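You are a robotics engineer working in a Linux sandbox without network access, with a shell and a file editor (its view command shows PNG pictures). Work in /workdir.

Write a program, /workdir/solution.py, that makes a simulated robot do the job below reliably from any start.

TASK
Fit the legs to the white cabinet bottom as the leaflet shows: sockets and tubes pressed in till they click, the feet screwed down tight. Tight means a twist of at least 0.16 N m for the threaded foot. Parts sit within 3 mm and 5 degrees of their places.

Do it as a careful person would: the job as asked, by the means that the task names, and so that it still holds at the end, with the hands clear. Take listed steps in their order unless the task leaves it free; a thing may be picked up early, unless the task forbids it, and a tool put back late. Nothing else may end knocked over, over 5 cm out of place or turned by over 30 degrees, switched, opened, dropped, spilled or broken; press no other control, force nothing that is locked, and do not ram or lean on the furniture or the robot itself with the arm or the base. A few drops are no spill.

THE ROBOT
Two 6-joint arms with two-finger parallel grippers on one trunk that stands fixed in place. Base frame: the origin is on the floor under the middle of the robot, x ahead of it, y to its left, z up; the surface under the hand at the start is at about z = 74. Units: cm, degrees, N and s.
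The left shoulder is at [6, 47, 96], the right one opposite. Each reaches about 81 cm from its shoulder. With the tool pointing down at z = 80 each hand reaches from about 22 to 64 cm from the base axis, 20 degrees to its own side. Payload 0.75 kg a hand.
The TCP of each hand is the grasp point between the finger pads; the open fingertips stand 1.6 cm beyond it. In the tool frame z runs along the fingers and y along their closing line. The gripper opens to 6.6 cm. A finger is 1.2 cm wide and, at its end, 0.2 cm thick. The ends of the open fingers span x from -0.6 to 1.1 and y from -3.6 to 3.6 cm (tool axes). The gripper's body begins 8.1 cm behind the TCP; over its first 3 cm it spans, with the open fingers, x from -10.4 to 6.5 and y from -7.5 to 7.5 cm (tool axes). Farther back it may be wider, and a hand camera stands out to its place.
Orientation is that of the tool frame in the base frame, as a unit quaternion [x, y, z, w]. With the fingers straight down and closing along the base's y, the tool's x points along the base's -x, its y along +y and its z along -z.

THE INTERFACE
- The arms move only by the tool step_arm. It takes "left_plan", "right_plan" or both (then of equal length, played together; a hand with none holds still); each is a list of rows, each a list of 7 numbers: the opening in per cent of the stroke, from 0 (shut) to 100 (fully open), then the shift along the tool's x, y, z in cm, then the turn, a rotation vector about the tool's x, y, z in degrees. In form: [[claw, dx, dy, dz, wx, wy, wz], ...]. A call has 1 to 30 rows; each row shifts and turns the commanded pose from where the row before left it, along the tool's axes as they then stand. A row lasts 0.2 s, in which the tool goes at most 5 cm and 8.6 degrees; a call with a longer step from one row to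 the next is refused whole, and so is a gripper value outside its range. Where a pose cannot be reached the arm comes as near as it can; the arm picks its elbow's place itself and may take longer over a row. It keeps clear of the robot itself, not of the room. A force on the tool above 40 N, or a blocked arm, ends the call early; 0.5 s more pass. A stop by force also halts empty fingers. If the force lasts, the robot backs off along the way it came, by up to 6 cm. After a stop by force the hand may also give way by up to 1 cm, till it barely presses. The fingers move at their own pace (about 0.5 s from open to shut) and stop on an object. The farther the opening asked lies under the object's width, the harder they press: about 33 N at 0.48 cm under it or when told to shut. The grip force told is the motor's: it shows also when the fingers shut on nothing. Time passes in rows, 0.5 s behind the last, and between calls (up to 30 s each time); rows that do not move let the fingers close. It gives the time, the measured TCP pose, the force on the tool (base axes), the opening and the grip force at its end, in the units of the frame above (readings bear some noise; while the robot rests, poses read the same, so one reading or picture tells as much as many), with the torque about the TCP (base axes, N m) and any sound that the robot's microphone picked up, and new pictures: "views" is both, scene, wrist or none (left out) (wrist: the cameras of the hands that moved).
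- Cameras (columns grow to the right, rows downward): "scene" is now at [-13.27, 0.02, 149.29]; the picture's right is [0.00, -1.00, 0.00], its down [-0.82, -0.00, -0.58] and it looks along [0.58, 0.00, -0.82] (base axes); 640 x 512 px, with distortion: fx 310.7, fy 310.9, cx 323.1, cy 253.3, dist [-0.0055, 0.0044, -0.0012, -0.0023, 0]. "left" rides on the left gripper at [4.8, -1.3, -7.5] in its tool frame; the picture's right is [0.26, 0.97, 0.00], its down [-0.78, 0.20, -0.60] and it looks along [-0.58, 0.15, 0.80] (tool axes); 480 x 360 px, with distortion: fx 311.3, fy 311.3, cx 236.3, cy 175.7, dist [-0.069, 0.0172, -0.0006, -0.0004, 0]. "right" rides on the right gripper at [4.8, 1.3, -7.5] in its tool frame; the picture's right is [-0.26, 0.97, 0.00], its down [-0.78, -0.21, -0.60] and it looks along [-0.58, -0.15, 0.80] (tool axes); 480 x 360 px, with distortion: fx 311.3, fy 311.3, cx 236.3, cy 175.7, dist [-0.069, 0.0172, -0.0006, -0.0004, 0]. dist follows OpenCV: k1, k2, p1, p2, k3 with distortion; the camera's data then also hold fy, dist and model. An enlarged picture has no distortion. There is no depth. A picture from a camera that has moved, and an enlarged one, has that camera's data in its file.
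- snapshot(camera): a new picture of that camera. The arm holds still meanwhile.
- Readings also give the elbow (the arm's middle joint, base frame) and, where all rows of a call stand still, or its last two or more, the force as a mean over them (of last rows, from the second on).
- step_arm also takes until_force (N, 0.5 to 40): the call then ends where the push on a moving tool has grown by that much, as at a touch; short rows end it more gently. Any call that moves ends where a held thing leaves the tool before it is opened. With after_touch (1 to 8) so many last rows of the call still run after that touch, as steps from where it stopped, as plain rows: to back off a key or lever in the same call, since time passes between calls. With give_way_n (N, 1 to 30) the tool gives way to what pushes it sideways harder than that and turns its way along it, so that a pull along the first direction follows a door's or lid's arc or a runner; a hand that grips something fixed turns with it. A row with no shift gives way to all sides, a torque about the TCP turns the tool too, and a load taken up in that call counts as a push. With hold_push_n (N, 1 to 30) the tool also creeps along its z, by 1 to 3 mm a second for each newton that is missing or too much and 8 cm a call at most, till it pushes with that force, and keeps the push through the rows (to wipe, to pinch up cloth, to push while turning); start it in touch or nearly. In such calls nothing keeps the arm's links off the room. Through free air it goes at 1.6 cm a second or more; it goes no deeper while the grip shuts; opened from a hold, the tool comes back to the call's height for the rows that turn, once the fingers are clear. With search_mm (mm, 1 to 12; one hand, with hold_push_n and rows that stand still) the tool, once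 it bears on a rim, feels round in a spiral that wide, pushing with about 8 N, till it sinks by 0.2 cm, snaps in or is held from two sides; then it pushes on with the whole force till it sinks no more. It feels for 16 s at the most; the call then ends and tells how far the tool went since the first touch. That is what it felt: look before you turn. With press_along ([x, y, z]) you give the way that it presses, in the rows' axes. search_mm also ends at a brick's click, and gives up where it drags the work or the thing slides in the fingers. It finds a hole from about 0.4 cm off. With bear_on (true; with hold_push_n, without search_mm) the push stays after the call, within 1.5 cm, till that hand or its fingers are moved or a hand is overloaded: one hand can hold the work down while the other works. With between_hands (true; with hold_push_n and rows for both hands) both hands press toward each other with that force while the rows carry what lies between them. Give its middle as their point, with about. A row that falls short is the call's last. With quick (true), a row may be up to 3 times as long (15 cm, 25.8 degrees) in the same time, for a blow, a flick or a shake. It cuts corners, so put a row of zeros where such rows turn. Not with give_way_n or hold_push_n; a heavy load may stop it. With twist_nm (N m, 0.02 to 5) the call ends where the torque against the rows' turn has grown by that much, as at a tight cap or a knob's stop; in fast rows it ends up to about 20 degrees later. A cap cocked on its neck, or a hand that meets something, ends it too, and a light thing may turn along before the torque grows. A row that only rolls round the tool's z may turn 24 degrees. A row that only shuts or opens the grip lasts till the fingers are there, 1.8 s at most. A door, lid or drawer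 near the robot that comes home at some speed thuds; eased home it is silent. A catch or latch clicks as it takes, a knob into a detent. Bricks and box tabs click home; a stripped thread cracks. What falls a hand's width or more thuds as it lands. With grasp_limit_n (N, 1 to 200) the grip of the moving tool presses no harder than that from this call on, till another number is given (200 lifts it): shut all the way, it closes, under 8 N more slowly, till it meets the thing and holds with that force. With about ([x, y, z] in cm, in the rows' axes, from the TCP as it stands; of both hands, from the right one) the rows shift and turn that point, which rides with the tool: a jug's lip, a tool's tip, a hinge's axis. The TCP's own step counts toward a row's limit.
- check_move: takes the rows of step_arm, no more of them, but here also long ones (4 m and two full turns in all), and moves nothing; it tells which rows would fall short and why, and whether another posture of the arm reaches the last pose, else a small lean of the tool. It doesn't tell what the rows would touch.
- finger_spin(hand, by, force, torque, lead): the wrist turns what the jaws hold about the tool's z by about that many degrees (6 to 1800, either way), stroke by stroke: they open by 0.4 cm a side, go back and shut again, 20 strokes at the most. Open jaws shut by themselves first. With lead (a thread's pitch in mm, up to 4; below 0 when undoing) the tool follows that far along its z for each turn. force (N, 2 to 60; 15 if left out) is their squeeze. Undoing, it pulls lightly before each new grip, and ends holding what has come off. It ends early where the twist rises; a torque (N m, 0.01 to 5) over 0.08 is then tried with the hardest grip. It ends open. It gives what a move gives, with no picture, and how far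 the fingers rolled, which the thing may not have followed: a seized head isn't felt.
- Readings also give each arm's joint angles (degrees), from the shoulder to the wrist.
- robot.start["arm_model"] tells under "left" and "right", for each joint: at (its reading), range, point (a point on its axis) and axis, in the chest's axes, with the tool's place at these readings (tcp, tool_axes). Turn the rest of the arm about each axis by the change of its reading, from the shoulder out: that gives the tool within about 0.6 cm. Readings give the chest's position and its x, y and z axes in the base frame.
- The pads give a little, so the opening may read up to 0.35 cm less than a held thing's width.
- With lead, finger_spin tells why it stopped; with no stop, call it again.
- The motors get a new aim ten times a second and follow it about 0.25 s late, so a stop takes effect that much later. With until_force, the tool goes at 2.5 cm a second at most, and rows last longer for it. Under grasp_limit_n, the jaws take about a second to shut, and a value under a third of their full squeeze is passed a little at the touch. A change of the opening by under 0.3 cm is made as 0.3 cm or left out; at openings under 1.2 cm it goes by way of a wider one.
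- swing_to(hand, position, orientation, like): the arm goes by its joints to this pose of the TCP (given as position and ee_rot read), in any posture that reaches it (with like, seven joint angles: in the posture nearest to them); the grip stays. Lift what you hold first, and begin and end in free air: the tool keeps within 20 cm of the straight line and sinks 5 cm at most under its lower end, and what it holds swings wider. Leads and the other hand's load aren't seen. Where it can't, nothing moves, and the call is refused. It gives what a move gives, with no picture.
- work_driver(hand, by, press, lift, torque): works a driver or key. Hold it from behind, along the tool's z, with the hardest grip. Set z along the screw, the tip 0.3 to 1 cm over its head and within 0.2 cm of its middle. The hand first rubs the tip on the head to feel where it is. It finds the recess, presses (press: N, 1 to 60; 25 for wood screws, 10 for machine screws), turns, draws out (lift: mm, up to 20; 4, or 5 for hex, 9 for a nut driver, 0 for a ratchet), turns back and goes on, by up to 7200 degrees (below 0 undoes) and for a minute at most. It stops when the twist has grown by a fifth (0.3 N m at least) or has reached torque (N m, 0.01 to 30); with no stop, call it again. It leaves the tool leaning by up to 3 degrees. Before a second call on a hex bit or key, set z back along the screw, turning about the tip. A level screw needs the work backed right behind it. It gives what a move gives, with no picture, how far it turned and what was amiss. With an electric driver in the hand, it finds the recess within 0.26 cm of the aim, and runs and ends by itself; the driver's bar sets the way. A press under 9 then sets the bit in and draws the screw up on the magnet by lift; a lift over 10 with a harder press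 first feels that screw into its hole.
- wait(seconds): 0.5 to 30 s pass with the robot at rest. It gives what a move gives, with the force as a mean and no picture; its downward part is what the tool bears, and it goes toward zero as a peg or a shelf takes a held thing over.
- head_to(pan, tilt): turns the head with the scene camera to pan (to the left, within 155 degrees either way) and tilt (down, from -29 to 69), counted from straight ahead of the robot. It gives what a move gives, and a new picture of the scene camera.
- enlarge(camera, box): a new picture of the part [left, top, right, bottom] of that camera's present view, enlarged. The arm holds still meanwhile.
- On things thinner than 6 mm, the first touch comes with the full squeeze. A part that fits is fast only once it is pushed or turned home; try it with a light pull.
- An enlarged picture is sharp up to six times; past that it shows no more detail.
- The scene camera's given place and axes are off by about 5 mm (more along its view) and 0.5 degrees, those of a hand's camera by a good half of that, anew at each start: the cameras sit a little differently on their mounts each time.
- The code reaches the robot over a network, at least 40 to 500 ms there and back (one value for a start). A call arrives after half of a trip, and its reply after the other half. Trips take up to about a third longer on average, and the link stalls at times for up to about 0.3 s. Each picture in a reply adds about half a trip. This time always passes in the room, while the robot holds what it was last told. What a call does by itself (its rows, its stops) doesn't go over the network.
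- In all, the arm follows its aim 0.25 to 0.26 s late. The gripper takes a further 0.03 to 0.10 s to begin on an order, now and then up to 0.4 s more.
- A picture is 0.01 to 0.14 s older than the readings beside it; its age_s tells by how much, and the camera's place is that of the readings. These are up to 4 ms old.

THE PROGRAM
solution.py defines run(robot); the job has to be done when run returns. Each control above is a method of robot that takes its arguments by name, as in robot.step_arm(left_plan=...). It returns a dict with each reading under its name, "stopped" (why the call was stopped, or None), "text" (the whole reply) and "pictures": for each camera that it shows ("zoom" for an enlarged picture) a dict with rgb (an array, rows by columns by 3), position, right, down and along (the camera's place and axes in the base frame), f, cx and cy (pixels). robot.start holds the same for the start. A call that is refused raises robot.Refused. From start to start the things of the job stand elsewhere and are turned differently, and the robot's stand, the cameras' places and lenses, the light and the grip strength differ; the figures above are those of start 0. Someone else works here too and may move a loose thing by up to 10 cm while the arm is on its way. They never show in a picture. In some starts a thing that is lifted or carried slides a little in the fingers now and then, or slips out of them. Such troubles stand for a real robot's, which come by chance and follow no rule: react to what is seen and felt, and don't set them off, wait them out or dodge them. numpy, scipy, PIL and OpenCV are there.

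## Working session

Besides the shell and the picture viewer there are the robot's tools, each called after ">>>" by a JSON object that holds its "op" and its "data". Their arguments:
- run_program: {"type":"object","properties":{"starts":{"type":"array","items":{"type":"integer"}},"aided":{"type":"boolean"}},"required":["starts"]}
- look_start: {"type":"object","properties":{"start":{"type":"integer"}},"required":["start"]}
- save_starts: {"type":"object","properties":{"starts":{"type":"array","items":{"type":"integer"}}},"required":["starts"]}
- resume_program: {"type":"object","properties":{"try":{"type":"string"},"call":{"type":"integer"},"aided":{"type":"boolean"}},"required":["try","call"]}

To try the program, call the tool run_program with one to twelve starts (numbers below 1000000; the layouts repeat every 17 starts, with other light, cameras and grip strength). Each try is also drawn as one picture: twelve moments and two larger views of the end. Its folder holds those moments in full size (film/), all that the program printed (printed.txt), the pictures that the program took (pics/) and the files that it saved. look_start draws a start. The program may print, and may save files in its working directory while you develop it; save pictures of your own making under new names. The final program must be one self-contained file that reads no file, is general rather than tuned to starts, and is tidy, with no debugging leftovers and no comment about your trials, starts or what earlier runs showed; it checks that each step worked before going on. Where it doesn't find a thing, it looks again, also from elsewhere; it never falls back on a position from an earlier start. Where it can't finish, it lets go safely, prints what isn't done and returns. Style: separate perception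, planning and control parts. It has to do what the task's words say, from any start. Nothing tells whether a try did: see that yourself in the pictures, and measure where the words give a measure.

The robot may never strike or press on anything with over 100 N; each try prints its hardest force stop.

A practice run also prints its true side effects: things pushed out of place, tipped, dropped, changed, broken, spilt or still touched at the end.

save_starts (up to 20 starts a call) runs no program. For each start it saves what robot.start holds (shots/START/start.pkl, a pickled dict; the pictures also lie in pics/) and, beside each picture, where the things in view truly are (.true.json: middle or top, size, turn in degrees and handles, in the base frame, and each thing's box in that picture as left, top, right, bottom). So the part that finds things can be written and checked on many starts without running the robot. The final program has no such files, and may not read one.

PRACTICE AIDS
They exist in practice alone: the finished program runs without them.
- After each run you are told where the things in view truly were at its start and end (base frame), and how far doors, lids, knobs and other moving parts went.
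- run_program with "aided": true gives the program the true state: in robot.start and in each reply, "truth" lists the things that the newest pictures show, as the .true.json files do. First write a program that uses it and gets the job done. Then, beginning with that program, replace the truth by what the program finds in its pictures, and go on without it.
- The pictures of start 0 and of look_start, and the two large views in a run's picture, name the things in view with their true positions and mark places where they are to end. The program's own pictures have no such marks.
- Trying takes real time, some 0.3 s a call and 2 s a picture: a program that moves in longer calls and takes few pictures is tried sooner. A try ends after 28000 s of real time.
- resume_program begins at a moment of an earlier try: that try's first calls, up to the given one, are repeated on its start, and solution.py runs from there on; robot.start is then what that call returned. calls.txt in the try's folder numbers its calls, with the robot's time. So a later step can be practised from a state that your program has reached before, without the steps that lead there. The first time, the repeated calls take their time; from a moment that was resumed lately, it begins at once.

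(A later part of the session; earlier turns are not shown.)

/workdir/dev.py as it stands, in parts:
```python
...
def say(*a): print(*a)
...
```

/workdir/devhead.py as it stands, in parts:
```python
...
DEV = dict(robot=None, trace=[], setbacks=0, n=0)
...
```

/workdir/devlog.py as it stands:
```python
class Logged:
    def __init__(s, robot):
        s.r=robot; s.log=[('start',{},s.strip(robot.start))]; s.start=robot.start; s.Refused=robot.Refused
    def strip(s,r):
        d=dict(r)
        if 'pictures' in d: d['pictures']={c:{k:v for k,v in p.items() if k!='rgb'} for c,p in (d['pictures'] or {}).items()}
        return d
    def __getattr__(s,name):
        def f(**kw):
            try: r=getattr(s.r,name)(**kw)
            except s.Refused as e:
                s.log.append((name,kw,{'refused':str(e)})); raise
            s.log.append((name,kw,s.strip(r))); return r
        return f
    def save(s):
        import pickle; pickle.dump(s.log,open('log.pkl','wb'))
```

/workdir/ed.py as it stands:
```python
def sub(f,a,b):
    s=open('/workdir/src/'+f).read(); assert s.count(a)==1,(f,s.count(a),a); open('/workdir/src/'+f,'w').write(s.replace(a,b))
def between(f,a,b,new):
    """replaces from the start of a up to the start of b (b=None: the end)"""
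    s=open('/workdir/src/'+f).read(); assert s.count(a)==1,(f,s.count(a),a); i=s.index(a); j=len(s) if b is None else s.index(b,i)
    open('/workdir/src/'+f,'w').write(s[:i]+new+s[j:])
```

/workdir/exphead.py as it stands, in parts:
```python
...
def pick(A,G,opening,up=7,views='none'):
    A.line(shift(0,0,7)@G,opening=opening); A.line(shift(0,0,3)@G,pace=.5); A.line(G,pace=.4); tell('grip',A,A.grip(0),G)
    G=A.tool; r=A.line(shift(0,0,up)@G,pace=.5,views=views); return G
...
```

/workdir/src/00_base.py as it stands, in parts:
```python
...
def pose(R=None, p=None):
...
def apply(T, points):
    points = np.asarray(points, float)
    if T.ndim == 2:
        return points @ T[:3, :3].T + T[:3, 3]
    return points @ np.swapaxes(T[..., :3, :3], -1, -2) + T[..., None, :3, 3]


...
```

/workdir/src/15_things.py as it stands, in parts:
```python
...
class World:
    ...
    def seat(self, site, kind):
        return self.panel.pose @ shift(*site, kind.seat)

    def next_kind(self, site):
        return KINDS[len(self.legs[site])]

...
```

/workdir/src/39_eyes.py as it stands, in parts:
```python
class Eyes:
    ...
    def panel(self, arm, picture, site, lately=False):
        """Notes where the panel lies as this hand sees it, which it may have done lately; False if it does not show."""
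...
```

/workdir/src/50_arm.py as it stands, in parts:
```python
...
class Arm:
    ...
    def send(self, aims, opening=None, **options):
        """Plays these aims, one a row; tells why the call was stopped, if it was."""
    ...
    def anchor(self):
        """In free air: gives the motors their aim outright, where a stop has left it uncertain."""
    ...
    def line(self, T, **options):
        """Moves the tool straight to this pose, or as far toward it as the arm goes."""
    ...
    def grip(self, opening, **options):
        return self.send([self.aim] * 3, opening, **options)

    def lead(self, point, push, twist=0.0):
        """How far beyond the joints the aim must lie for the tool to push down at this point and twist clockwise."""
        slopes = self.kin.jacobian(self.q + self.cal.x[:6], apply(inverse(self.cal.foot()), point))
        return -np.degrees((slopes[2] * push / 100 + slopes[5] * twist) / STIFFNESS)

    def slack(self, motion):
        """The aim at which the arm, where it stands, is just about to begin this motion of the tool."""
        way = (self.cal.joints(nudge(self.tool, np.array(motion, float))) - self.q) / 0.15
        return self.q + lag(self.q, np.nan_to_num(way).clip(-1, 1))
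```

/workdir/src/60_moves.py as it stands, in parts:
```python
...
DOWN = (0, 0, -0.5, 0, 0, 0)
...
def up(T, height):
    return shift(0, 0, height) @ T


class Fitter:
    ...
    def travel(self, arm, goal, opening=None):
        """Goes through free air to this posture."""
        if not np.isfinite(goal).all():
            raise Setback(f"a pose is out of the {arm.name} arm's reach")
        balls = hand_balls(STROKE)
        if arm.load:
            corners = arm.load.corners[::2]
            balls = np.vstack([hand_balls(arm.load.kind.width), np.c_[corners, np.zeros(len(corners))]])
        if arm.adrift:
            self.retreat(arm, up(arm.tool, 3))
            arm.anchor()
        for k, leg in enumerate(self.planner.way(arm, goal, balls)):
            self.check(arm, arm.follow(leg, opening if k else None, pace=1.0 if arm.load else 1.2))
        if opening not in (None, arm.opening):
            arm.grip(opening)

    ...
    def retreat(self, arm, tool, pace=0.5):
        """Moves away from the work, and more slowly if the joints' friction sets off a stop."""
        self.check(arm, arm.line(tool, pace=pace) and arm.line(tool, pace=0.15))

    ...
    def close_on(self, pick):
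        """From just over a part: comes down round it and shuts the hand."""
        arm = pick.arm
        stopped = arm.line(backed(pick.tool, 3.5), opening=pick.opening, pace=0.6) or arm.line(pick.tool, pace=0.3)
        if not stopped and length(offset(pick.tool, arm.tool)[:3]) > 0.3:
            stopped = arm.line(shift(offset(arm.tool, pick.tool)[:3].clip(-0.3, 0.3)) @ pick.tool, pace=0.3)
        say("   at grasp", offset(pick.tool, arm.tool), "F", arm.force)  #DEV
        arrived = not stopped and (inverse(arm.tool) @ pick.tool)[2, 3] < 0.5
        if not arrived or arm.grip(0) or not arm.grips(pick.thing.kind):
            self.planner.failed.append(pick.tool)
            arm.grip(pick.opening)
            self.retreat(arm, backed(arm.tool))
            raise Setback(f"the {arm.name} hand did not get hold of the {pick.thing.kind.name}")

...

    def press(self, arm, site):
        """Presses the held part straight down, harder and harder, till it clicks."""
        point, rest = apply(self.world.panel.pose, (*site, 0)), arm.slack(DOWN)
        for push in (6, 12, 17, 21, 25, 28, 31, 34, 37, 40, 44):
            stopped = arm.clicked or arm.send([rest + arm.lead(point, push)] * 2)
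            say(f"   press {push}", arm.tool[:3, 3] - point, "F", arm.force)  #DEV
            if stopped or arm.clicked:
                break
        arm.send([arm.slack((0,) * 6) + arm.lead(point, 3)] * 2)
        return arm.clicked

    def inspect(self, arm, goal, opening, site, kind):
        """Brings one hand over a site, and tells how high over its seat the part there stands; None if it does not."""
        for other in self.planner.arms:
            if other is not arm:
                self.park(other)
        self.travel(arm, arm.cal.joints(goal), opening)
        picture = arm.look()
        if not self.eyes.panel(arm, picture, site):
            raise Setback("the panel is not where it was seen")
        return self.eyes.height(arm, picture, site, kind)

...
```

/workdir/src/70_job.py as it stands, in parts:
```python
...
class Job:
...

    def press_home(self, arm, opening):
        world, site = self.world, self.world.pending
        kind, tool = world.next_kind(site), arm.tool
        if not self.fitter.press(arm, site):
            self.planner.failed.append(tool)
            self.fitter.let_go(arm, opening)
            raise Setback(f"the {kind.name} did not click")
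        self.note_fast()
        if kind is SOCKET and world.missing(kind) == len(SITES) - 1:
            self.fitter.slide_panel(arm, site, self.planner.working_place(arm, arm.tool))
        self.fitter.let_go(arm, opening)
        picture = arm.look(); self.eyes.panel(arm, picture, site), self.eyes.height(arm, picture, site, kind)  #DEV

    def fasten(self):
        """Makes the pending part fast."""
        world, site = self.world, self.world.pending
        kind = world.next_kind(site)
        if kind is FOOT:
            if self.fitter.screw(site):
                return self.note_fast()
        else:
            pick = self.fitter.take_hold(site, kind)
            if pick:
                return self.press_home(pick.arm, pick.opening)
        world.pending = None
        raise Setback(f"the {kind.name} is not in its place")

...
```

```bash
cd /workdir && python3 - <<'E'
from ed import *
sub('60_moves.py','''            self.retreat(arm, up(arm.tool, 3))
            arm.anchor()
        for k''','''            arm.line(up(arm.tool, 3), pace=0.4)
            arm.anchor()
        for k''')
sub('60_moves.py','arm.grip(0) or not','arm.grip(0, grasp_limit_n=200) or not')
between('60_moves.py','    def press(','    def inspect(','''    def press(self, arm, site):
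        """Presses the held part straight down, harder and harder, till it clicks; tells the greatest force."""
        point, rest, hardest = apply(self.world.panel.pose, (*site, 0)), arm.slack(DOWN), 0.0
        for push in (6, 12, 17, 21, 25, 28, 31, 34, 37, 41, 46, 52):
            stopped = arm.clicked or arm.send([rest + arm.lead(point, push)] * 2)
            hardest = max(hardest, arm.force[2])
            say(f"   press {push}", arm.tool[:3, 3] - point, "F", arm.force)  #DEV
            if stopped or arm.clicked:
                break
        arm.send([arm.slack((0,) * 6) + arm.lead(point, 3)] * 2)
        return hardest

''')
sub('70_job.py','''    def press_home(self, arm, opening):
        world, site = self.world, self.world.pending
        kind, tool = world.next_kind(site), arm.tool
        if not self.fitter.press(arm, site):
''','''    def press_home(self, arm, opening, seated=False):
        """Presses the pending part in. One that is seen to be seated and stands a full push needs no new click."""
        world, site = self.world, self.world.pending
        kind, tool = world.next_kind(site), arm.tool
        hardest = self.fitter.press(arm, site)
        if not (arm.clicked or (seated and hardest > 32)):
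''')
sub('70_job.py','''                return self.press_home(pick.arm, pick.opening)
''','''                height = pick.thing.pose[2, 3] - world.seat(site, kind)[2, 3]
                return self.press_home(pick.arm, pick.opening, seated=height < 0.1)
''')
E
(python3 t.py $(seq 0 16) > o1.txt 2>&1; python3 t2.py $(seq 17 25) >> o1.txt 2>&1) & (python3 t.py $(seq 17 33) > o2.txt 2>&1; python3 t2.py $(seq 26 33) >> o2.txt 2>&1) & wait; cat o1.txt o2.txt | cut -c1-330
```

```text
17 2 [-30.4  61.   61.3] 12 11.3 min 1.06
18 2 [-25.1  56.   66.2] 12 11.6 min 0.8
19 2 [-29.9  70.   51.1] 12 11.2 min 1.09
20 2 [-25.1  66.3  55.8] 12 16.6 min 0.95
21 2 [-24.7  56.2  66. ] 12 10.7 min 0.85
    foot 0.85 [ 49.31 -49.31  76.06] [-0.49  0.09  0.26] 55 52 threaded foot BAD
22 2 [-34.7  60.5  61.6] 12 10.0 min 0.8
23 2 [-34.8  56.4  65.7] 12 11.3 min 0.81
24 2 [-24.8  51.3  70. ] 12 15.1 min 0.77
25 2 [-15.   61.2  61.4] 12 10.2 min 0.99
26 2 [-15.   51.4  70. ] 12 12.7 min 0.92
27 2 [-30.4  66.4  55.8] 12 12.9 min 0.78
28 2 [-15.   60.6  61.5] 12 12.9 min 0.9
29 2 [-30.5  50.8  70. ] 12 10.7 min 0.74
30 2 [-24.8  70.   51. ] 12 11.3 min 1.04
    socket 1.46 [50.11 28.31 76.19] [ 0.71  0.31 -0.81] 6 6 leg socket BAD
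31 2 [-24.8  56.   66.4] 12 11.6 min 0.81
32 2 [-29.8  50.6  70. ] 12 9.9 min 1.07
33 2 [-15.   66.2  55.9] 12 10.3 min 0.84
34 3 l0(1>0) drag[-10.   0.   0.] [56, 46, 57, 47] l0(15>0) l7(10>10)Ur0(0>0) l3(16>20) l0(9>10) r0(0>0) l0(0>0) r24(3>15)Ll12(43>45) r8(2>0)Ul1(10>10)[310,0] r0(2>0)[310,0] r4(7>10)[310,0] r2(2>0)[310,0]
35 6 l0(0>0) drag[-9.  0.  8.] [52, 39, 56, 49] l0(0>0) l7(0>0)Ur0(0>0) l8(50>30) R1.2l17(32>60n)Ul0(0>0) r20(15>2)Lr10(58>30) R0.8r22(36>60n)Ur0(0>0) l25(15>23)Ll12(43>45) r2(18>20)[305,0] r2(42>10)[310,0] r2(2>0)[310,0] r2(2>0)[310,0]
36 4 l0(0>0) drag[-10.   4.   0.] [60, 50, 49, 36] l1(9>10) l0(1>0) l1(23>10) l0(9>10) r0(10>10) l23(13>17)Ll11(43>45) r28(22>17n)Ll12(28>60)Ul0(0>0) r6(29>30)[115,8] r1(8>10)[305,0] r12(3>0)Ul2(20>20)[310,0] r15(27>45)Ul2(20>20)[310,0]
37 4 l0(32>0) drag[-6.  0.  0.] [46, 43, 57, 54] l6(21>20) l1(31>0) l8(30>30)Ul0(0>0) r0(0>0) l0(0>0) R1.7l24(36>60n)Ul0(10>10) R1.2r26(3>2n)Ll11(28>60)Ul0(0>0) r1(10>10)[310,0] r8(26>30)[310,0] r2(4>0)[310,0] r10(12>45)[310,0]
38 3 l0(0>0) drag[-9.  0.  0.] [52, 40, 57, 48] l0(0>0) r2(30>10) l8(29>30) l11(57>30) r16(32>60n)Ur0(0>0) R1.8l18(28>60n)Ul0(10>10) R1.0r25(3>2n)Lr11(43>45) r3(34>20)[305,0] r2(46>10)[310,0] r2(2>0)[310,0] r7(18>30)[310,0]
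39 3 l1(32>0) drag[-10.   0.   0.] [60, 49, 62, 50] l2(23>10) l9(23>10)Ur1(10>10) l9(15>30)Ur0(0>0) l2(20>20) r1(10>10) l16(33>60)Ul0(0>0) R0.5r26(35>60n)Ur0(0>0) r10(18>20)Ul2(20>20)[110,16] r1(8>10)[140,16] r3(33>20)[305,0] r2(2>0)[310,0]
40 5 l2(26>10) drag[-6. -3.  8.] [66, 58, 53, 43] l16(23>45)Ur6(20>20) l14(47>45)Ur1(0>0) l18(45>45)Ur0(0>0) r4(29>30) l9(20>20)Ur2(10>10) r23(15>2n)Lr11(43>45) R1.2l25(2>2n)Lr11(43>45) r5(28>30)[55,25] r3(8>10)[185,8] r2(2>0)[300,0] r2(2>0)[305,0]
41 5 l0(0>0) drag[-8. -2.  8.] [48, 35, 58, 48] l1(10>10) l7(24>10)Ur0(0>0) l7(23>10)Ur0(0>0) l1(10>10) R1.0r17(33>60)Ur0(0>0) R1.0r23(35>60n)Ur0(0>0) R0.5l25(36>60n)Ur0(0>0) r1(8>10)[180,8] r2(3>0)[310,0] r5(24>30)[310,0] r10(17>45)[310,0]
42 4 l0(0>0) drag[-10.   0.   0.] [53, 44, 53, 44] l7(30>30) l0(0>0) l1(24>10) r0(0>0) r19(36>60n)Ul0(0>0) R1.5l21(32>60)Ur0(0>0) l21(1>2)Ll11(43>45) r0(2>0)[310,0] r5(9>30)[300,0] r2(4>0)[310,0] r10(20>45)[305,0]
34 2 [-30.2  60.5  62. ] 12 12.0 min 1.07
35 2 [-25.   55.6  66.6] 12 12.1 min 0.8
36 2 [-31.   70.   51.2] 12 14.9 min 1.02
37 2 [-24.4  66.1  56.1] 12 13.9 min 0.94
    foot 0.94 [ 32.59 -39.72  76.47] [-0.41  0.28  0.67] 81 51 threaded foot BAD
38 2 [-25.5  56.   66.4] 12 10.6 min 0.84
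    tube 1.24 [50.38 41.92 75.94] [-12.52  -1.78   0.04] 88 92 leg tube BAD
39 2 [-35.7  60.8  61.7] 12 10.5 min 0.79
40 2 [-34.9  56.3  66.4] 12 16.7 min 0.89
41 2 [-23.9  51.2  70. ] 12 11.7 min 0.74
42 2 [-25.4  61.1  61.1] 12 14.5 min 0.74
43 2 [-24.6  51.2  70. ] 12 12.0 min 0.89
44 2 [-31.   66.1  56. ] 12 12.1 min 0.76
45 2 [-25.1  61.4  60.7] 12 13.9 min 0.95
46 2 [-29.6  51.2  70. ] 12 11.9 min 0.67
47 2 [-24.7  70.   50.9] 12 11.1 min 1.05
    socket 1.44 [50.12 28.31 76.2 ] [ 0.72  0.31 -0.8 ] 6 6 leg socket BAD
48 2 [-24.5  56.7  65.4] 12 10.8 min 0.76
49 2 [-30.1  50.8  70. ] 12 11.1 min 0.96
50 2 [-25.4  66.   56.1] 12 11.9 min 0.82
    foot 0.82 [ 40.34 -37.03  76.08] [-0.56  0.17  0.28] 57 52 threaded foot BAD
43 4 l0(0>0) drag[-10.   4.   0.] [49, 39, 57, 48] l0(1>0) l7(10>10)Ur0(0>0) l6(41>20) l0(0>0) r0(1>0) r22(15>2n)Lr10(58>30) R1.5l29(27>35)Lr12(43>45) r3(29>20)[310,0] r2(42>10)[310,0] r3(31>20)[310,0] r5(34>20)[310,0]
44 8 l0(0>0) drag[-8. -2. -8.] [52, 46, 65, 57] l8(30>30) l0(0>0) l1(23>10) r21(3>15)Lr11(43>45) R1.2l26(3>2n)Ll11(43>45) l30(31>32n)Ll12(43>45) r40(27>32n)Ll14(31>60)Ul0(0>0) r6(27>30)[80,25] r8(8>10)Ul1(10>10)[310,0] r2(2>0)[310,0] r7(25>30)[310,0]
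45 5 l0(1>0) drag[-10.   0.   0.] [54, 44, 53, 43] r3(41>10) l1(31>0) l2(37>10) l4(30>30) l0(0>0) R2.0r26(2>2)Ll14(28>60)Ul0(10>10) R1.5r28(2>2n)Lr14(43>45) r1(3>0)[310,0] r8(28>30)[300,0] r9(8>45)[310,0] r20(9>60)Ul0(0>0)[305,0]
46 4 l1(5>10) drag[-9.  0.  0.] [50, 38, 62, 53] l3(17>20) l7(23>10)Ur0(0>0) l11(38>45)Ur0(0>0) l2(20>20) R2.0r15(33>60)Ur0(0>0) r17(36>60)Ur0(0>0) R0.5l30(22>17n)Lr12(28>60)Ur0(0>0) r2(18>20)[100,16] r2(2>0)[305,0] r10(21>45)[310,0] r14(25>9)Lr3(32>20)[310,0]
47 2 l0(0>0) drag[-8. -2.  8.] [60, 52, 46, 36] l1(8>10) l0(0>0) l1(31>0) l0(9>10) r0(0>0) r7(0>0)Ul0(0>0) l16(32>60)Ul0(0>0) r2(3>20)[115,8] r0(2>0)[305,0] l10(33>30)[300,0] r9(28>30)[305,0]
48 3 l0(0>0) drag[0. 0. 0.] [58, 46, 63, 52] l3(11>20) l8(16>20)Ur0(0>0) l8(22>30) r9(45>45) l18(36>60n)Ur0(10>10) r18(36>60n)Ur1(10>10) R1.5l25(3>15n)Ll10(58>30) r9(5>45)[80,16] r1(8>10)[310,0] r1(11>10)[310,0] r2(42>10)[310,0]
49 6 l1(10>10) drag[-10.   0.   0.] [51, 39, 62, 53] l5(17>20) l8(22>20)Ur0(0>0) r26(34>60)Ur0(0>0) r2(19>20) r23(15>17)Lr11(43>45) R1.0l27(15>15)Ll14(43>45)Ur0(0>0) l36(30>32n)Lr12(43>45) r2(4>20)[85,16] r0(2>0)[310,0] r2(2>0)[310,0] r3(25>20)[310,0]
50 3 l0(0>0) drag[-13.   0.   0.] [53, 59, 40, 50] l4(20>20) l5(22>20) l9(14>45)Ul0(0>0) r0(10>10) l0(0>0) R1.7l17(32>60)Ul0(0>0) R1.2r33(23>13n)Lr12(28>60)Ul0(0>0) r1(8>10)[135,8] r9(12>45)[310,0] r2(3>0)[310,0] r6(22>20)[310,0]
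```

```bash
cd /workdir && python3 build.py dev 8 && wc -l src/* solution.py && cat build.py && cat src/00_base* src/10_shape* src/15_things*
```

```text
   159 src/00_base.py
   118 src/10_shape.py
   187 src/15_things.py
    50 src/17_hand.py
   187 src/20_fit.py
    43 src/30_calib.py
   172 src/35_scene.py
   115 src/36_parts.py
    94 src/38_wrist.py
   140 src/39_eyes.py
   397 src/40_plan.py
   149 src/50_arm.py
   318 src/60_moves.py
   213 src/70_job.py
  2406 solution.py
  4748 total
"""python3 build.py            : the plain solution.py from src/
python3 build.py dev N [files] : with logging, giving up after N setbacks"""
import glob,sys
parts=[open(f).read() for f in sorted(glob.glob('/workdir/src/[0-9]*.py'))]
text='\n\n\n'.join(p.strip('\n') for p in parts)+'\n'
if len(sys.argv)>1:
    text+=f'\nMAX_SETBACKS={sys.argv[2]}\n'+open('/workdir/devlog.py').read()+'\n'+''.join(open(f).read()+'\n' for f in sys.argv[3:])+open('/workdir/devhead.py').read()
else:
    text=''.join(l for l in text.splitlines(True) if not l.rstrip().endswith('#DEV'))
open('/workdir/solution.py','w').write(text)
import itertools
from dataclasses import dataclass, field, replace
from functools import cache, cached_property

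import cv2
import numpy as np
from scipy.ndimage import gaussian_filter1d
from scipy.optimize import least_squares
from scipy.spatial import ConvexHull
from scipy.spatial.transform import Rotation

# ======================================================================================
# Geometry
# ======================================================================================

UP = np.array([0.0, 0.0, 1.0])


def unit(v):
    v = np.asarray(v, float)
    return v / np.maximum(np.linalg.norm(v, axis=-1, keepdims=True), 1e-12)


def pose(R=None, p=None):
    T = np.eye(4)
    if R is not None:
        T[:3, :3] = R
    if p is not None:
        T[:3, 3] = p
    return T


def shift(x, y=None, z=None):
    return pose(p=x if y is None else (x, y, z))


def turn(axis, degrees):
    """Rotation(s) about the x, y or z axis as 4 x 4 matrices."""
    a = np.radians(np.asarray(degrees, float))
    i, j = {"x": (1, 2), "y": (2, 0), "z": (0, 1)}[axis]
    T = np.broadcast_to(np.eye(4), a.shape + (4, 4)).copy()
    T[..., i, i] = T[..., j, j] = np.cos(a)
    T[..., j, i], T[..., i, j] = np.sin(a), -np.sin(a)
    return T


def inverse(T):
    out = np.zeros_like(T)
    out[..., :3, :3] = np.swapaxes(T[..., :3, :3], -1, -2)
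    out[..., :3, 3] = -np.einsum("...ij,...j->...i", out[..., :3, :3], T[..., :3, 3])
    out[..., 3, 3] = 1
    return out


def apply(T, points):
    points = np.asarray(points, float)
    if T.ndim == 2:
        return points @ T[:3, :3].T + T[:3, 3]
    return points @ np.swapaxes(T[..., :3, :3], -1, -2) + T[..., None, :3, 3]


def spin(rotvec):
    """Rotation matrix of a rotation vector in degrees."""
    return cv2.Rodrigues(np.radians(np.asarray(rotvec, float)))[0]


def rotvec_of(R):
    return Rotation.from_matrix(R[..., :3, :3]).as_rotvec(degrees=True)


def nudge(T, d):
    """T shifted by d[:3] and turned about its own origin by d[3:], both in the outer axes."""
    return pose(spin(d[3:6]) @ T[:3, :3], T[:3, 3] + d[:3])


def offset(A, B):
    """The nudge that takes A to B."""
    return np.r_[B[:3, 3] - A[:3, 3], rotvec_of(B[:3, :3] @ A[:3, :3].T)]


def turning(A, B):
    """The angle between the axes of two poses."""
    return np.degrees(np.arccos(((np.sum(A[..., :3, :3] * B[..., :3, :3], (-1, -2)) - 1) / 2).clip(-1, 1)))


def angle(a, b):
    return np.degrees(np.arccos(np.clip(np.sum(unit(a) * unit(b), axis=-1), -1, 1)))


def wrap(degrees, period=360.0):
    return (degrees + period / 2) % period - period / 2


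def heading(v):
    return np.degrees(np.arctan2(v[..., 1], v[..., 0]))


def length(v):
    return np.linalg.norm(v, axis=-1)


class Kinematics:
    """Closed-form kinematics of one arm, with the link sizes that the robot reports."""

    def __init__(self, model, chest):
        six = [0, 1, 3, 4, 5, 6]
        points, at = np.array(model["point"])[six], np.array(model["at"])[six]
        self.side = float(np.sign(model["axis"][0][2]))
        self.shoulder = points[1] + chest
        self.upper = length(points[2] - points[1])
        self.fore = length(points[4] - points[2])
        self.hand = length(np.array(model["tcp"]) - points[4])
        upper = points[2] - points[1]
        outward = upper[0] * np.cos(np.radians(at[0])) + upper[1] * np.sin(np.radians(self.side * at[0]))
        self.crook = np.degrees(np.arctan2(outward, upper[2])) - at[1]
        self.low, self.high = np.array(model["range"])[six].T

    def frames(self, q):
        """Frames after each joint, and last the tool's."""
        q = np.moveaxis(np.asarray(q, float), -1, 0)
        waist = shift(self.shoulder) @ turn("z", self.side * q[0])
        upper = waist @ turn("y", q[1] + self.crook)
        fore = upper @ shift(0, 0, self.upper) @ turn("y", q[2] - self.crook)
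        roll = fore @ turn("z", self.side * q[3])
        wrist = roll @ shift(0, 0, self.fore) @ turn("y", q[4])
        hand = wrist @ turn("z", self.side * q[5])
        return waist, upper, fore, roll, wrist, hand, hand @ shift(0, 0, self.hand)

    def tool(self, q):
        return self.frames(q)[-1]

    def axes(self, q):
        frames = self.frames(q)
        signs = (self.side, 1, 1, self.side, 1, self.side)
        axes = np.array([s * F[:3, k] for F, k, s in zip(frames, (2, 1, 1, 2, 1, 2), signs)])
        return axes, np.array([F[:3, 3] for F in frames[:6]]), frames

    def jacobian(self, q, point=None):
        """Shift (cm) of the point and turn (radians) of the tool for a radian of each joint."""
        axes, origins, frames = self.axes(q)
        point = frames[-1][:3, 3] if point is None else point
        return np.vstack([np.cross(axes, point - origins).T, axes.T])

    def joints(self, T):
        """Elbow-up joint angles for tool poses; not a number where they are out of reach."""
        wrist = T[..., :3, 3] - self.hand * T[..., :3, 2] - self.shoulder
        out, span = length(wrist[..., :2]), length(wrist)
        with np.errstate(invalid="ignore"):
            bend = np.arccos((span ** 2 - self.upper ** 2 - self.fore ** 2) / (2 * self.upper * self.fore))
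        lean = np.arctan2(out, wrist[..., 2]) - np.arctan2(self.fore * np.sin(bend),
                                                           self.upper + self.fore * np.cos(bend))
        yaw = heading(wrist)
        M = inverse(turn("z", yaw) @ turn("y", np.degrees(lean + bend))) @ T
        q = [self.side * yaw, np.degrees(lean) - self.crook, np.degrees(bend) + self.crook,
             self.side * np.degrees(np.arctan2(M[..., 1, 2], M[..., 0, 2])),
             np.degrees(np.arccos(np.clip(M[..., 2, 2], -1, 1))),
             self.side * np.degrees(np.arctan2(M[..., 2, 1], -M[..., 2, 0]))]
        return np.stack(q, axis=-1)


# ======================================================================================
# Shapes
# ======================================================================================


class Round:
    """An upright cylinder, bored from above down to `floor` if `bore` is given."""

    def __init__(self, radius, low, high, bore=0.0, floor=0.0, at=(0.0, 0.0)):
        self.radius, self.low, self.high, self.bore, self.floor = radius, low, high, bore, floor
        self.at = np.array(at, float)

    def _span(self, start, way, radius, low, high):
        p, d = start[:, :2] - self.at, way[:, :2]
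        a, b = np.sum(d * d, 1) + 1e-12, np.sum(p * d, 1)
        root = np.sqrt(np.maximum(b * b - a * (np.sum(p * p, 1) - radius ** 2), 0))
        rise = np.where(np.abs(way[:, 2]) < 1e-9, 1e-9, way[:, 2])
        t0, t1 = (low - start[:, 2]) / rise, (high - start[:, 2]) / rise
        return (np.maximum(np.maximum((-b - root) / a, np.minimum(t0, t1)), 0),
                np.minimum(np.minimum((-b + root) / a, np.maximum(t0, t1)), 1))

    def blocks(self, start, way, grow):
        enter, leave = self._span(start, way, self.radius + grow, self.low - grow, self.high + grow)
        inside = leave - enter
        if self.bore:
            a, b = self._span(start, way, self.bore - grow, self.floor + grow, self.high + 1)
            inside = inside - np.maximum(np.minimum(leave, b) - np.maximum(enter, a), 0)
        return inside > 1e-7

    def distance(self, points):
        out = length(points[..., :2] - self.at) - self.radius
        along = np.abs(points[..., 2] - (self.low + self.high) / 2) - (self.high - self.low) / 2
        return np.hypot(np.maximum(out, 0), np.maximum(along, 0)) + np.minimum(np.maximum(out, along), 0)

    def corners(self):
        a = np.linspace(0, 2 * np.pi, 24, endpoint=False)
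        ring = self.at + self.radius * np.c_[np.cos(a), np.sin(a)]
        return np.vstack([np.c_[ring, np.full(24, z)] for z in (self.low, self.high)])


class Block:
    """The convex hull of some points."""

    def __init__(self, points):
        self.points = np.array(points, float)
        self.planes = np.unique(ConvexHull(self.points).equations.round(5) + 0.0, axis=0)

    @classmethod
    def box(cls, xs, ys, zs):
        return cls(list(itertools.product(xs, ys, zs)))

    def blocks(self, start, way, grow):
        outside = start @ self.planes[:, :3].T + self.planes[:, 3] - grow
        rate = way @ self.planes[:, :3].T
        t = -outside / np.where(np.abs(rate) < 1e-9, 1e-9, rate)
        return np.where(rate > -1e-9, t, 1).min(1).clip(max=1) > np.where(rate <= -1e-9, t, 0).max(1)

    def distance(self, points):
        return (points @ self.planes[:, :3].T + self.planes[:, 3]).max(-1)

    def corners(self):
        return self.points


class Shape:
    """A thing's solids, and the edges by which it is recognised, in its own frame.

    lines: pairs of points; rings: (x, y, z, radius); walls, whose outline shows: (x, y, radius, low, high).
    """

    def __init__(self, solids, lines=(), rings=(), walls=()):
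        self.solids, self.lines, self.rings, self.walls = solids, list(lines), list(rings), list(walls)
        self.corners = np.vstack([s.corners() for s in solids])

    def hides(self, points, eye, grow=-0.02):
        hidden = np.zeros(len(points), bool)
        for solid in self.solids:
            hidden |= solid.blocks(points, eye - points, grow)
        return hidden

    def distance(self, points):
        return np.min([s.distance(points) for s in self.solids], axis=0)

    def edges(self, eye, step):
        """Points on the edges that can be seen from the eye, and the edges' directions there."""
        lines = list(self.lines)
        for x, y, radius, low, high in self.walls:
            to_eye = eye[:2] - (x, y)
            if length(to_eye) > 1.2 * radius:
                a = np.arctan2(to_eye[1], to_eye[0]) + np.array([1, -1]) * np.arccos(radius / length(to_eye))
                lines += [((u, v, low), (u, v, high)) for u, v in (x, y) + radius * np.c_[np.cos(a), np.sin(a)]]
        points, ways = [], []
        for a, b in np.array(lines, float).reshape(-1, 2, 3):
            n = max(int(length(b - a) / step), 1)
            points.append(a + (np.arange(n)[:, None] + 0.5) / n * (b - a))
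            ways.append(np.tile(unit(b - a), (n, 1)))
        for x, y, z, radius in self.rings:
            a = np.linspace(0, 2 * np.pi, max(int(2 * np.pi * radius / step), 14), endpoint=False)
            points.append(np.c_[x + radius * np.cos(a), y + radius * np.sin(a), np.full(len(a), z)])
            ways.append(np.c_[-np.sin(a), np.cos(a), np.zeros(len(a))])
        points, ways = np.vstack(points), np.vstack(ways)
        seen = ~self.hides(points, eye) & (length(np.cross(ways, unit(points - eye))) > 0.3)
        return points[seen], ways[seen]


def outline(x, y, z):
    corners = [(x, y, z), (-x, y, z), (-x, -y, z), (x, -y, z)]
    return list(zip(corners, corners[1:] + corners[:1]))


def slab(x, y, thickness, holes):
    """A drilled board; its frame lies in the middle of its top face."""
    uprights = [((u, v, 0), (u, v, -thickness)) for u in (x, -x) for v in (y, -y)]
    return Shape([Block.box((-x, x), (-y, y), (-thickness, 0))],
                 outline(x, y, 0) + outline(x, y, -thickness) + uprights,
                 [(u, v, 0, radius) for u, v, radius in holes])

# ======================================================================================
# The things of the job (cm)
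# ======================================================================================

TABLE = 74.0
PANEL_THICKNESS, BOARD_THICKNESS = 1.8, 2.7
SITES = [(x, y) for x in (-9.0, 9.0) for y in (-7.8, 7.8)]
PEG_SPREAD = 2.6

PANEL = slab(14, 12, PANEL_THICKNESS, [(x + s * PEG_SPREAD, y, 0.49) for x, y in SITES for s in (-1, 1)])
BOARD = slab(10, 13, BOARD_THICKNESS, [])


def socket_shape():
    lines = outline(3.32, 2.12, 0.5)
    lines += [((-3.32, y, z), (3.32, y, z)) for y in (-2.3, 2.3) for z in (0.18, 0.32)]
    lines += [((x, -2.12, z), (x, 2.12, z)) for x in (-3.5, 3.5) for z in (0.18, 0.32)]
    lines += [((s * 2.1, y, 1.5), (s * 3.32, y, 0.5)) for s in (-1, 1) for y in (-0.1, 0.1)]
    plate = Block([(s * x, t * y, z) for s in (-1, 1) for t in (-1, 1)
                   for x, y, z in ((3.32, 2.12, 0), (3.5, 2.3, 0.18), (3.5, 2.3, 0.32), (3.32, 2.12, 0.5))])
    ribs = [Block([(s * x, y, z) for y in (-0.1, 0.1) for x, z in ((2.0, 0.5), (2.0, 1.55), (3.32, 0.5))])
            for s in (-1, 1)]
    pegs = [Round(0.45, -1.2, 0, at=(s * PEG_SPREAD, 0)) for s in (-1, 1)]
    return Shape([Round(2.1, 0.5, 2.7, 1.87, 0.5), plate] + ribs + pegs, lines,
                 [(0, 0, 2.7, 2.1), (0, 0, 2.7, 1.87), (0, 0, 0.5, 2.1)],
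                 [(0, 0, 2.1, 0.5, 2.7)] + [(s * PEG_SPREAD, 0, 0.45, -1.1, 0) for s in (-1, 1)])


def tube_shape():
    return Shape([Round(1.71, 0.2, 8, 1.45, 0.4), Round(1.46, 0, 0.2), Round(1.9, 2.5, 2.71)], [],
                 [(0, 0, z, r) for z, r in ((8, 1.71), (8, 1.45), (2.71, 1.9), (2.5, 1.9), (0.2, 1.71), (0, 1.46))],
                 [(0, 0, 1.71, 0.2, 2.5), (0, 0, 1.71, 2.71, 8)])


def foot_shape():
    return Shape([Round(2.5, 0, 1.35), Round(2.37, 0, 1.5), Round(1.2, -1.5, 0)], [],
                 [(0, 0, z, r) for z, r in ((1.5, 2.37), (1.35, 2.5), (0, 2.5), (-1.5, 1.2))],
                 [(0, 0, 2.5, 0, 1.35), (0, 0, 1.2, -1.5, 0)])


@dataclass(eq=False)
class Kind:
    """A kind of part. Its z is its axis, pointing up when it is fitted; its first solid is where it is held."""
    name: str
    shape: Shape
    tones: tuple        # its least and greatest brightness, as against the table's
    rests: list         # the ways it can lie, as turns about its x and its y
    holds: tuple        # heights on its axis at which it can be pinched
    seat: float         # its height over the panel when fitted
    sunk: float         # how deep its origin stands in its hole in a board
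    entry: float        # its height over its seat as it begins to go in
    play: float         # its height over its seat when it lies in its place but is not yet fast
    lying: float        # its tilt when it lies on its side
    slant: float        # the most that the hand may lean while putting it in
    round: bool = True

    @property
    def width(self):
        return 2 * self.shape.solids[0].radius

    @cached_property
    def middle(self):
        return (self.shape.corners.min(0) + self.shape.corners.max(0)) / 2

    @cached_property
    def inner(self):
        """Points spread through the part."""
        corners = self.shape.corners
        points = np.random.default_rng(0).uniform(corners.min(0), corners.max(0), (600, 3))
        return points[self.shape.distance(points) < 0][:70]

    @cached_property
    def attitudes(self):
        """Its ways of lying, at every heading."""
        found = []
        for about_x, about_y in self.rests:
            span = 360 if about_x % 180 or about_y else 15 if self.round else 180
            found += [turn("z", yaw) @ turn("x", about_x) @ turn("y", about_y) for yaw in range(0, span, 15)]
        return found

    def at(self, middle, attitude):
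        return Thing(self.shape, shift(middle) @ pose(attitude[:3, :3]) @ shift(-self.middle), self)


SOCKET = Kind("socket", socket_shape(), (0.0, 0.7),
              [(0, 0), (0, 15), (15, 0), (31, 0), (60, 0), (94, 0), (180, 0), (0, 70), (0, 118)],
              (1.8, 2.5), seat=0.0, sunk=0.0, entry=1.2, play=0.2, lying=94, slant=36, round=False)
TUBE = Kind("tube", tube_shape(), (0.2, 2.0), [(0, 0), (88, 0), (180, 0)],
            (6.3, 7.2, 4.4), seat=0.5, sunk=1.8, entry=2.2, play=0.1, lying=88, slant=52)
FOOT = Kind("foot", foot_shape(), (0.0, 1.3), [(0, 0), (22, 0), (51, 0), (90, 0), (180, 0)],
            (0.85, 1.25), seat=8.5, sunk=0.0, entry=1.5, play=1.2, lying=51, slant=48)
KINDS = (SOCKET, TUBE, FOOT)


@dataclass(eq=False)
class Thing:
    shape: Shape
    pose: np.ndarray
    kind: Kind = None

    @property
    def middle(self):
        return apply(self.pose, self.kind.middle) if self.kind else self.pose[:3, 3]

    @cached_property
    def corners(self):
        return apply(self.pose, self.shape.corners)

    @property
    def tilt(self):
        return angle(self.pose[:3, 2], UP)

    def moved(self, d):
        """The thing nudged about its middle."""
        about = shift(self.middle)
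        return Thing(self.shape, nudge(about, d) @ inverse(about) @ self.pose, self.kind)

    def covers(self, point, margin=0.0):
        """Whether the point lies over this slab."""
        return np.all(np.abs(apply(inverse(self.pose), point)[..., :2]) < self.shape.corners.max(0)[:2] + margin, -1)

    def distance(self, points):
        return self.shape.distance(apply(inverse(self.pose), points))


def part(kind, T):
    return Thing(kind.shape, T, kind)


@dataclass
class Table:
    edges: list

    def inside(self, points):
        """How far these points lie inside the table's edges."""
        return np.min([limit - points @ normal for normal, limit in self.edges], axis=0)


@dataclass
class World:
    """What is known of the table. `legs` holds, for each site on the panel, the parts that are fast there."""
    table: Table
    leaflet: list
    panel: Thing
    boards: list
    home: np.ndarray
    parts: list = field(default_factory=list)
    legs: dict = field(default_factory=lambda: {site: [] for site in SITES})
    pending: tuple = None               # the site whose next part lies in its place but is not yet fast
    handled: tuple = (0.0, 0.0)         # the site at which the panel was last worked on

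    def panel_seen(self, panel):
        """Takes the panel's new pose. Where someone else has moved it, that is where it belongs."""
        spot = (*self.handled, 0)
        if length(apply(panel.pose, spot) - apply(self.panel.pose, spot)) > 2.5:
            self.home = nudge(self.home, level(offset(self.panel.pose, panel.pose)[[0, 1, 5]]))
        self.panel = panel

    @property
    def slabs(self):
        return [self.panel] + self.boards

    def seat(self, site, kind):
        return self.panel.pose @ shift(*site, kind.seat)

    def next_kind(self, site):
        return KINDS[len(self.legs[site])]

    def fitted(self):
        return [part(kind, self.seat(site, kind)) for site, kinds in self.legs.items() for kind in kinds]

    def placed(self):
        """The pending part, if there is one."""
        kinds = [self.next_kind(self.pending)] if self.pending else []
        return [part(kind, self.seat(self.pending, kind) @ shift(0, 0, kind.play)) for kind in kinds]

    def things(self, *but):
        return self.slabs + self.leaflet + self.fitted() + self.placed() + [p for p in self.parts if p not in but]

    def loose(self, kind):
        return [p for p in self.parts if p.kind is kind]

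    def missing(self, kind):
        return sum(kind not in kinds for kinds in self.legs.values())

    def open_sites(self, kind):
        return [site for site, kinds in self.legs.items() if len(kinds) == KINDS.index(kind)]
```

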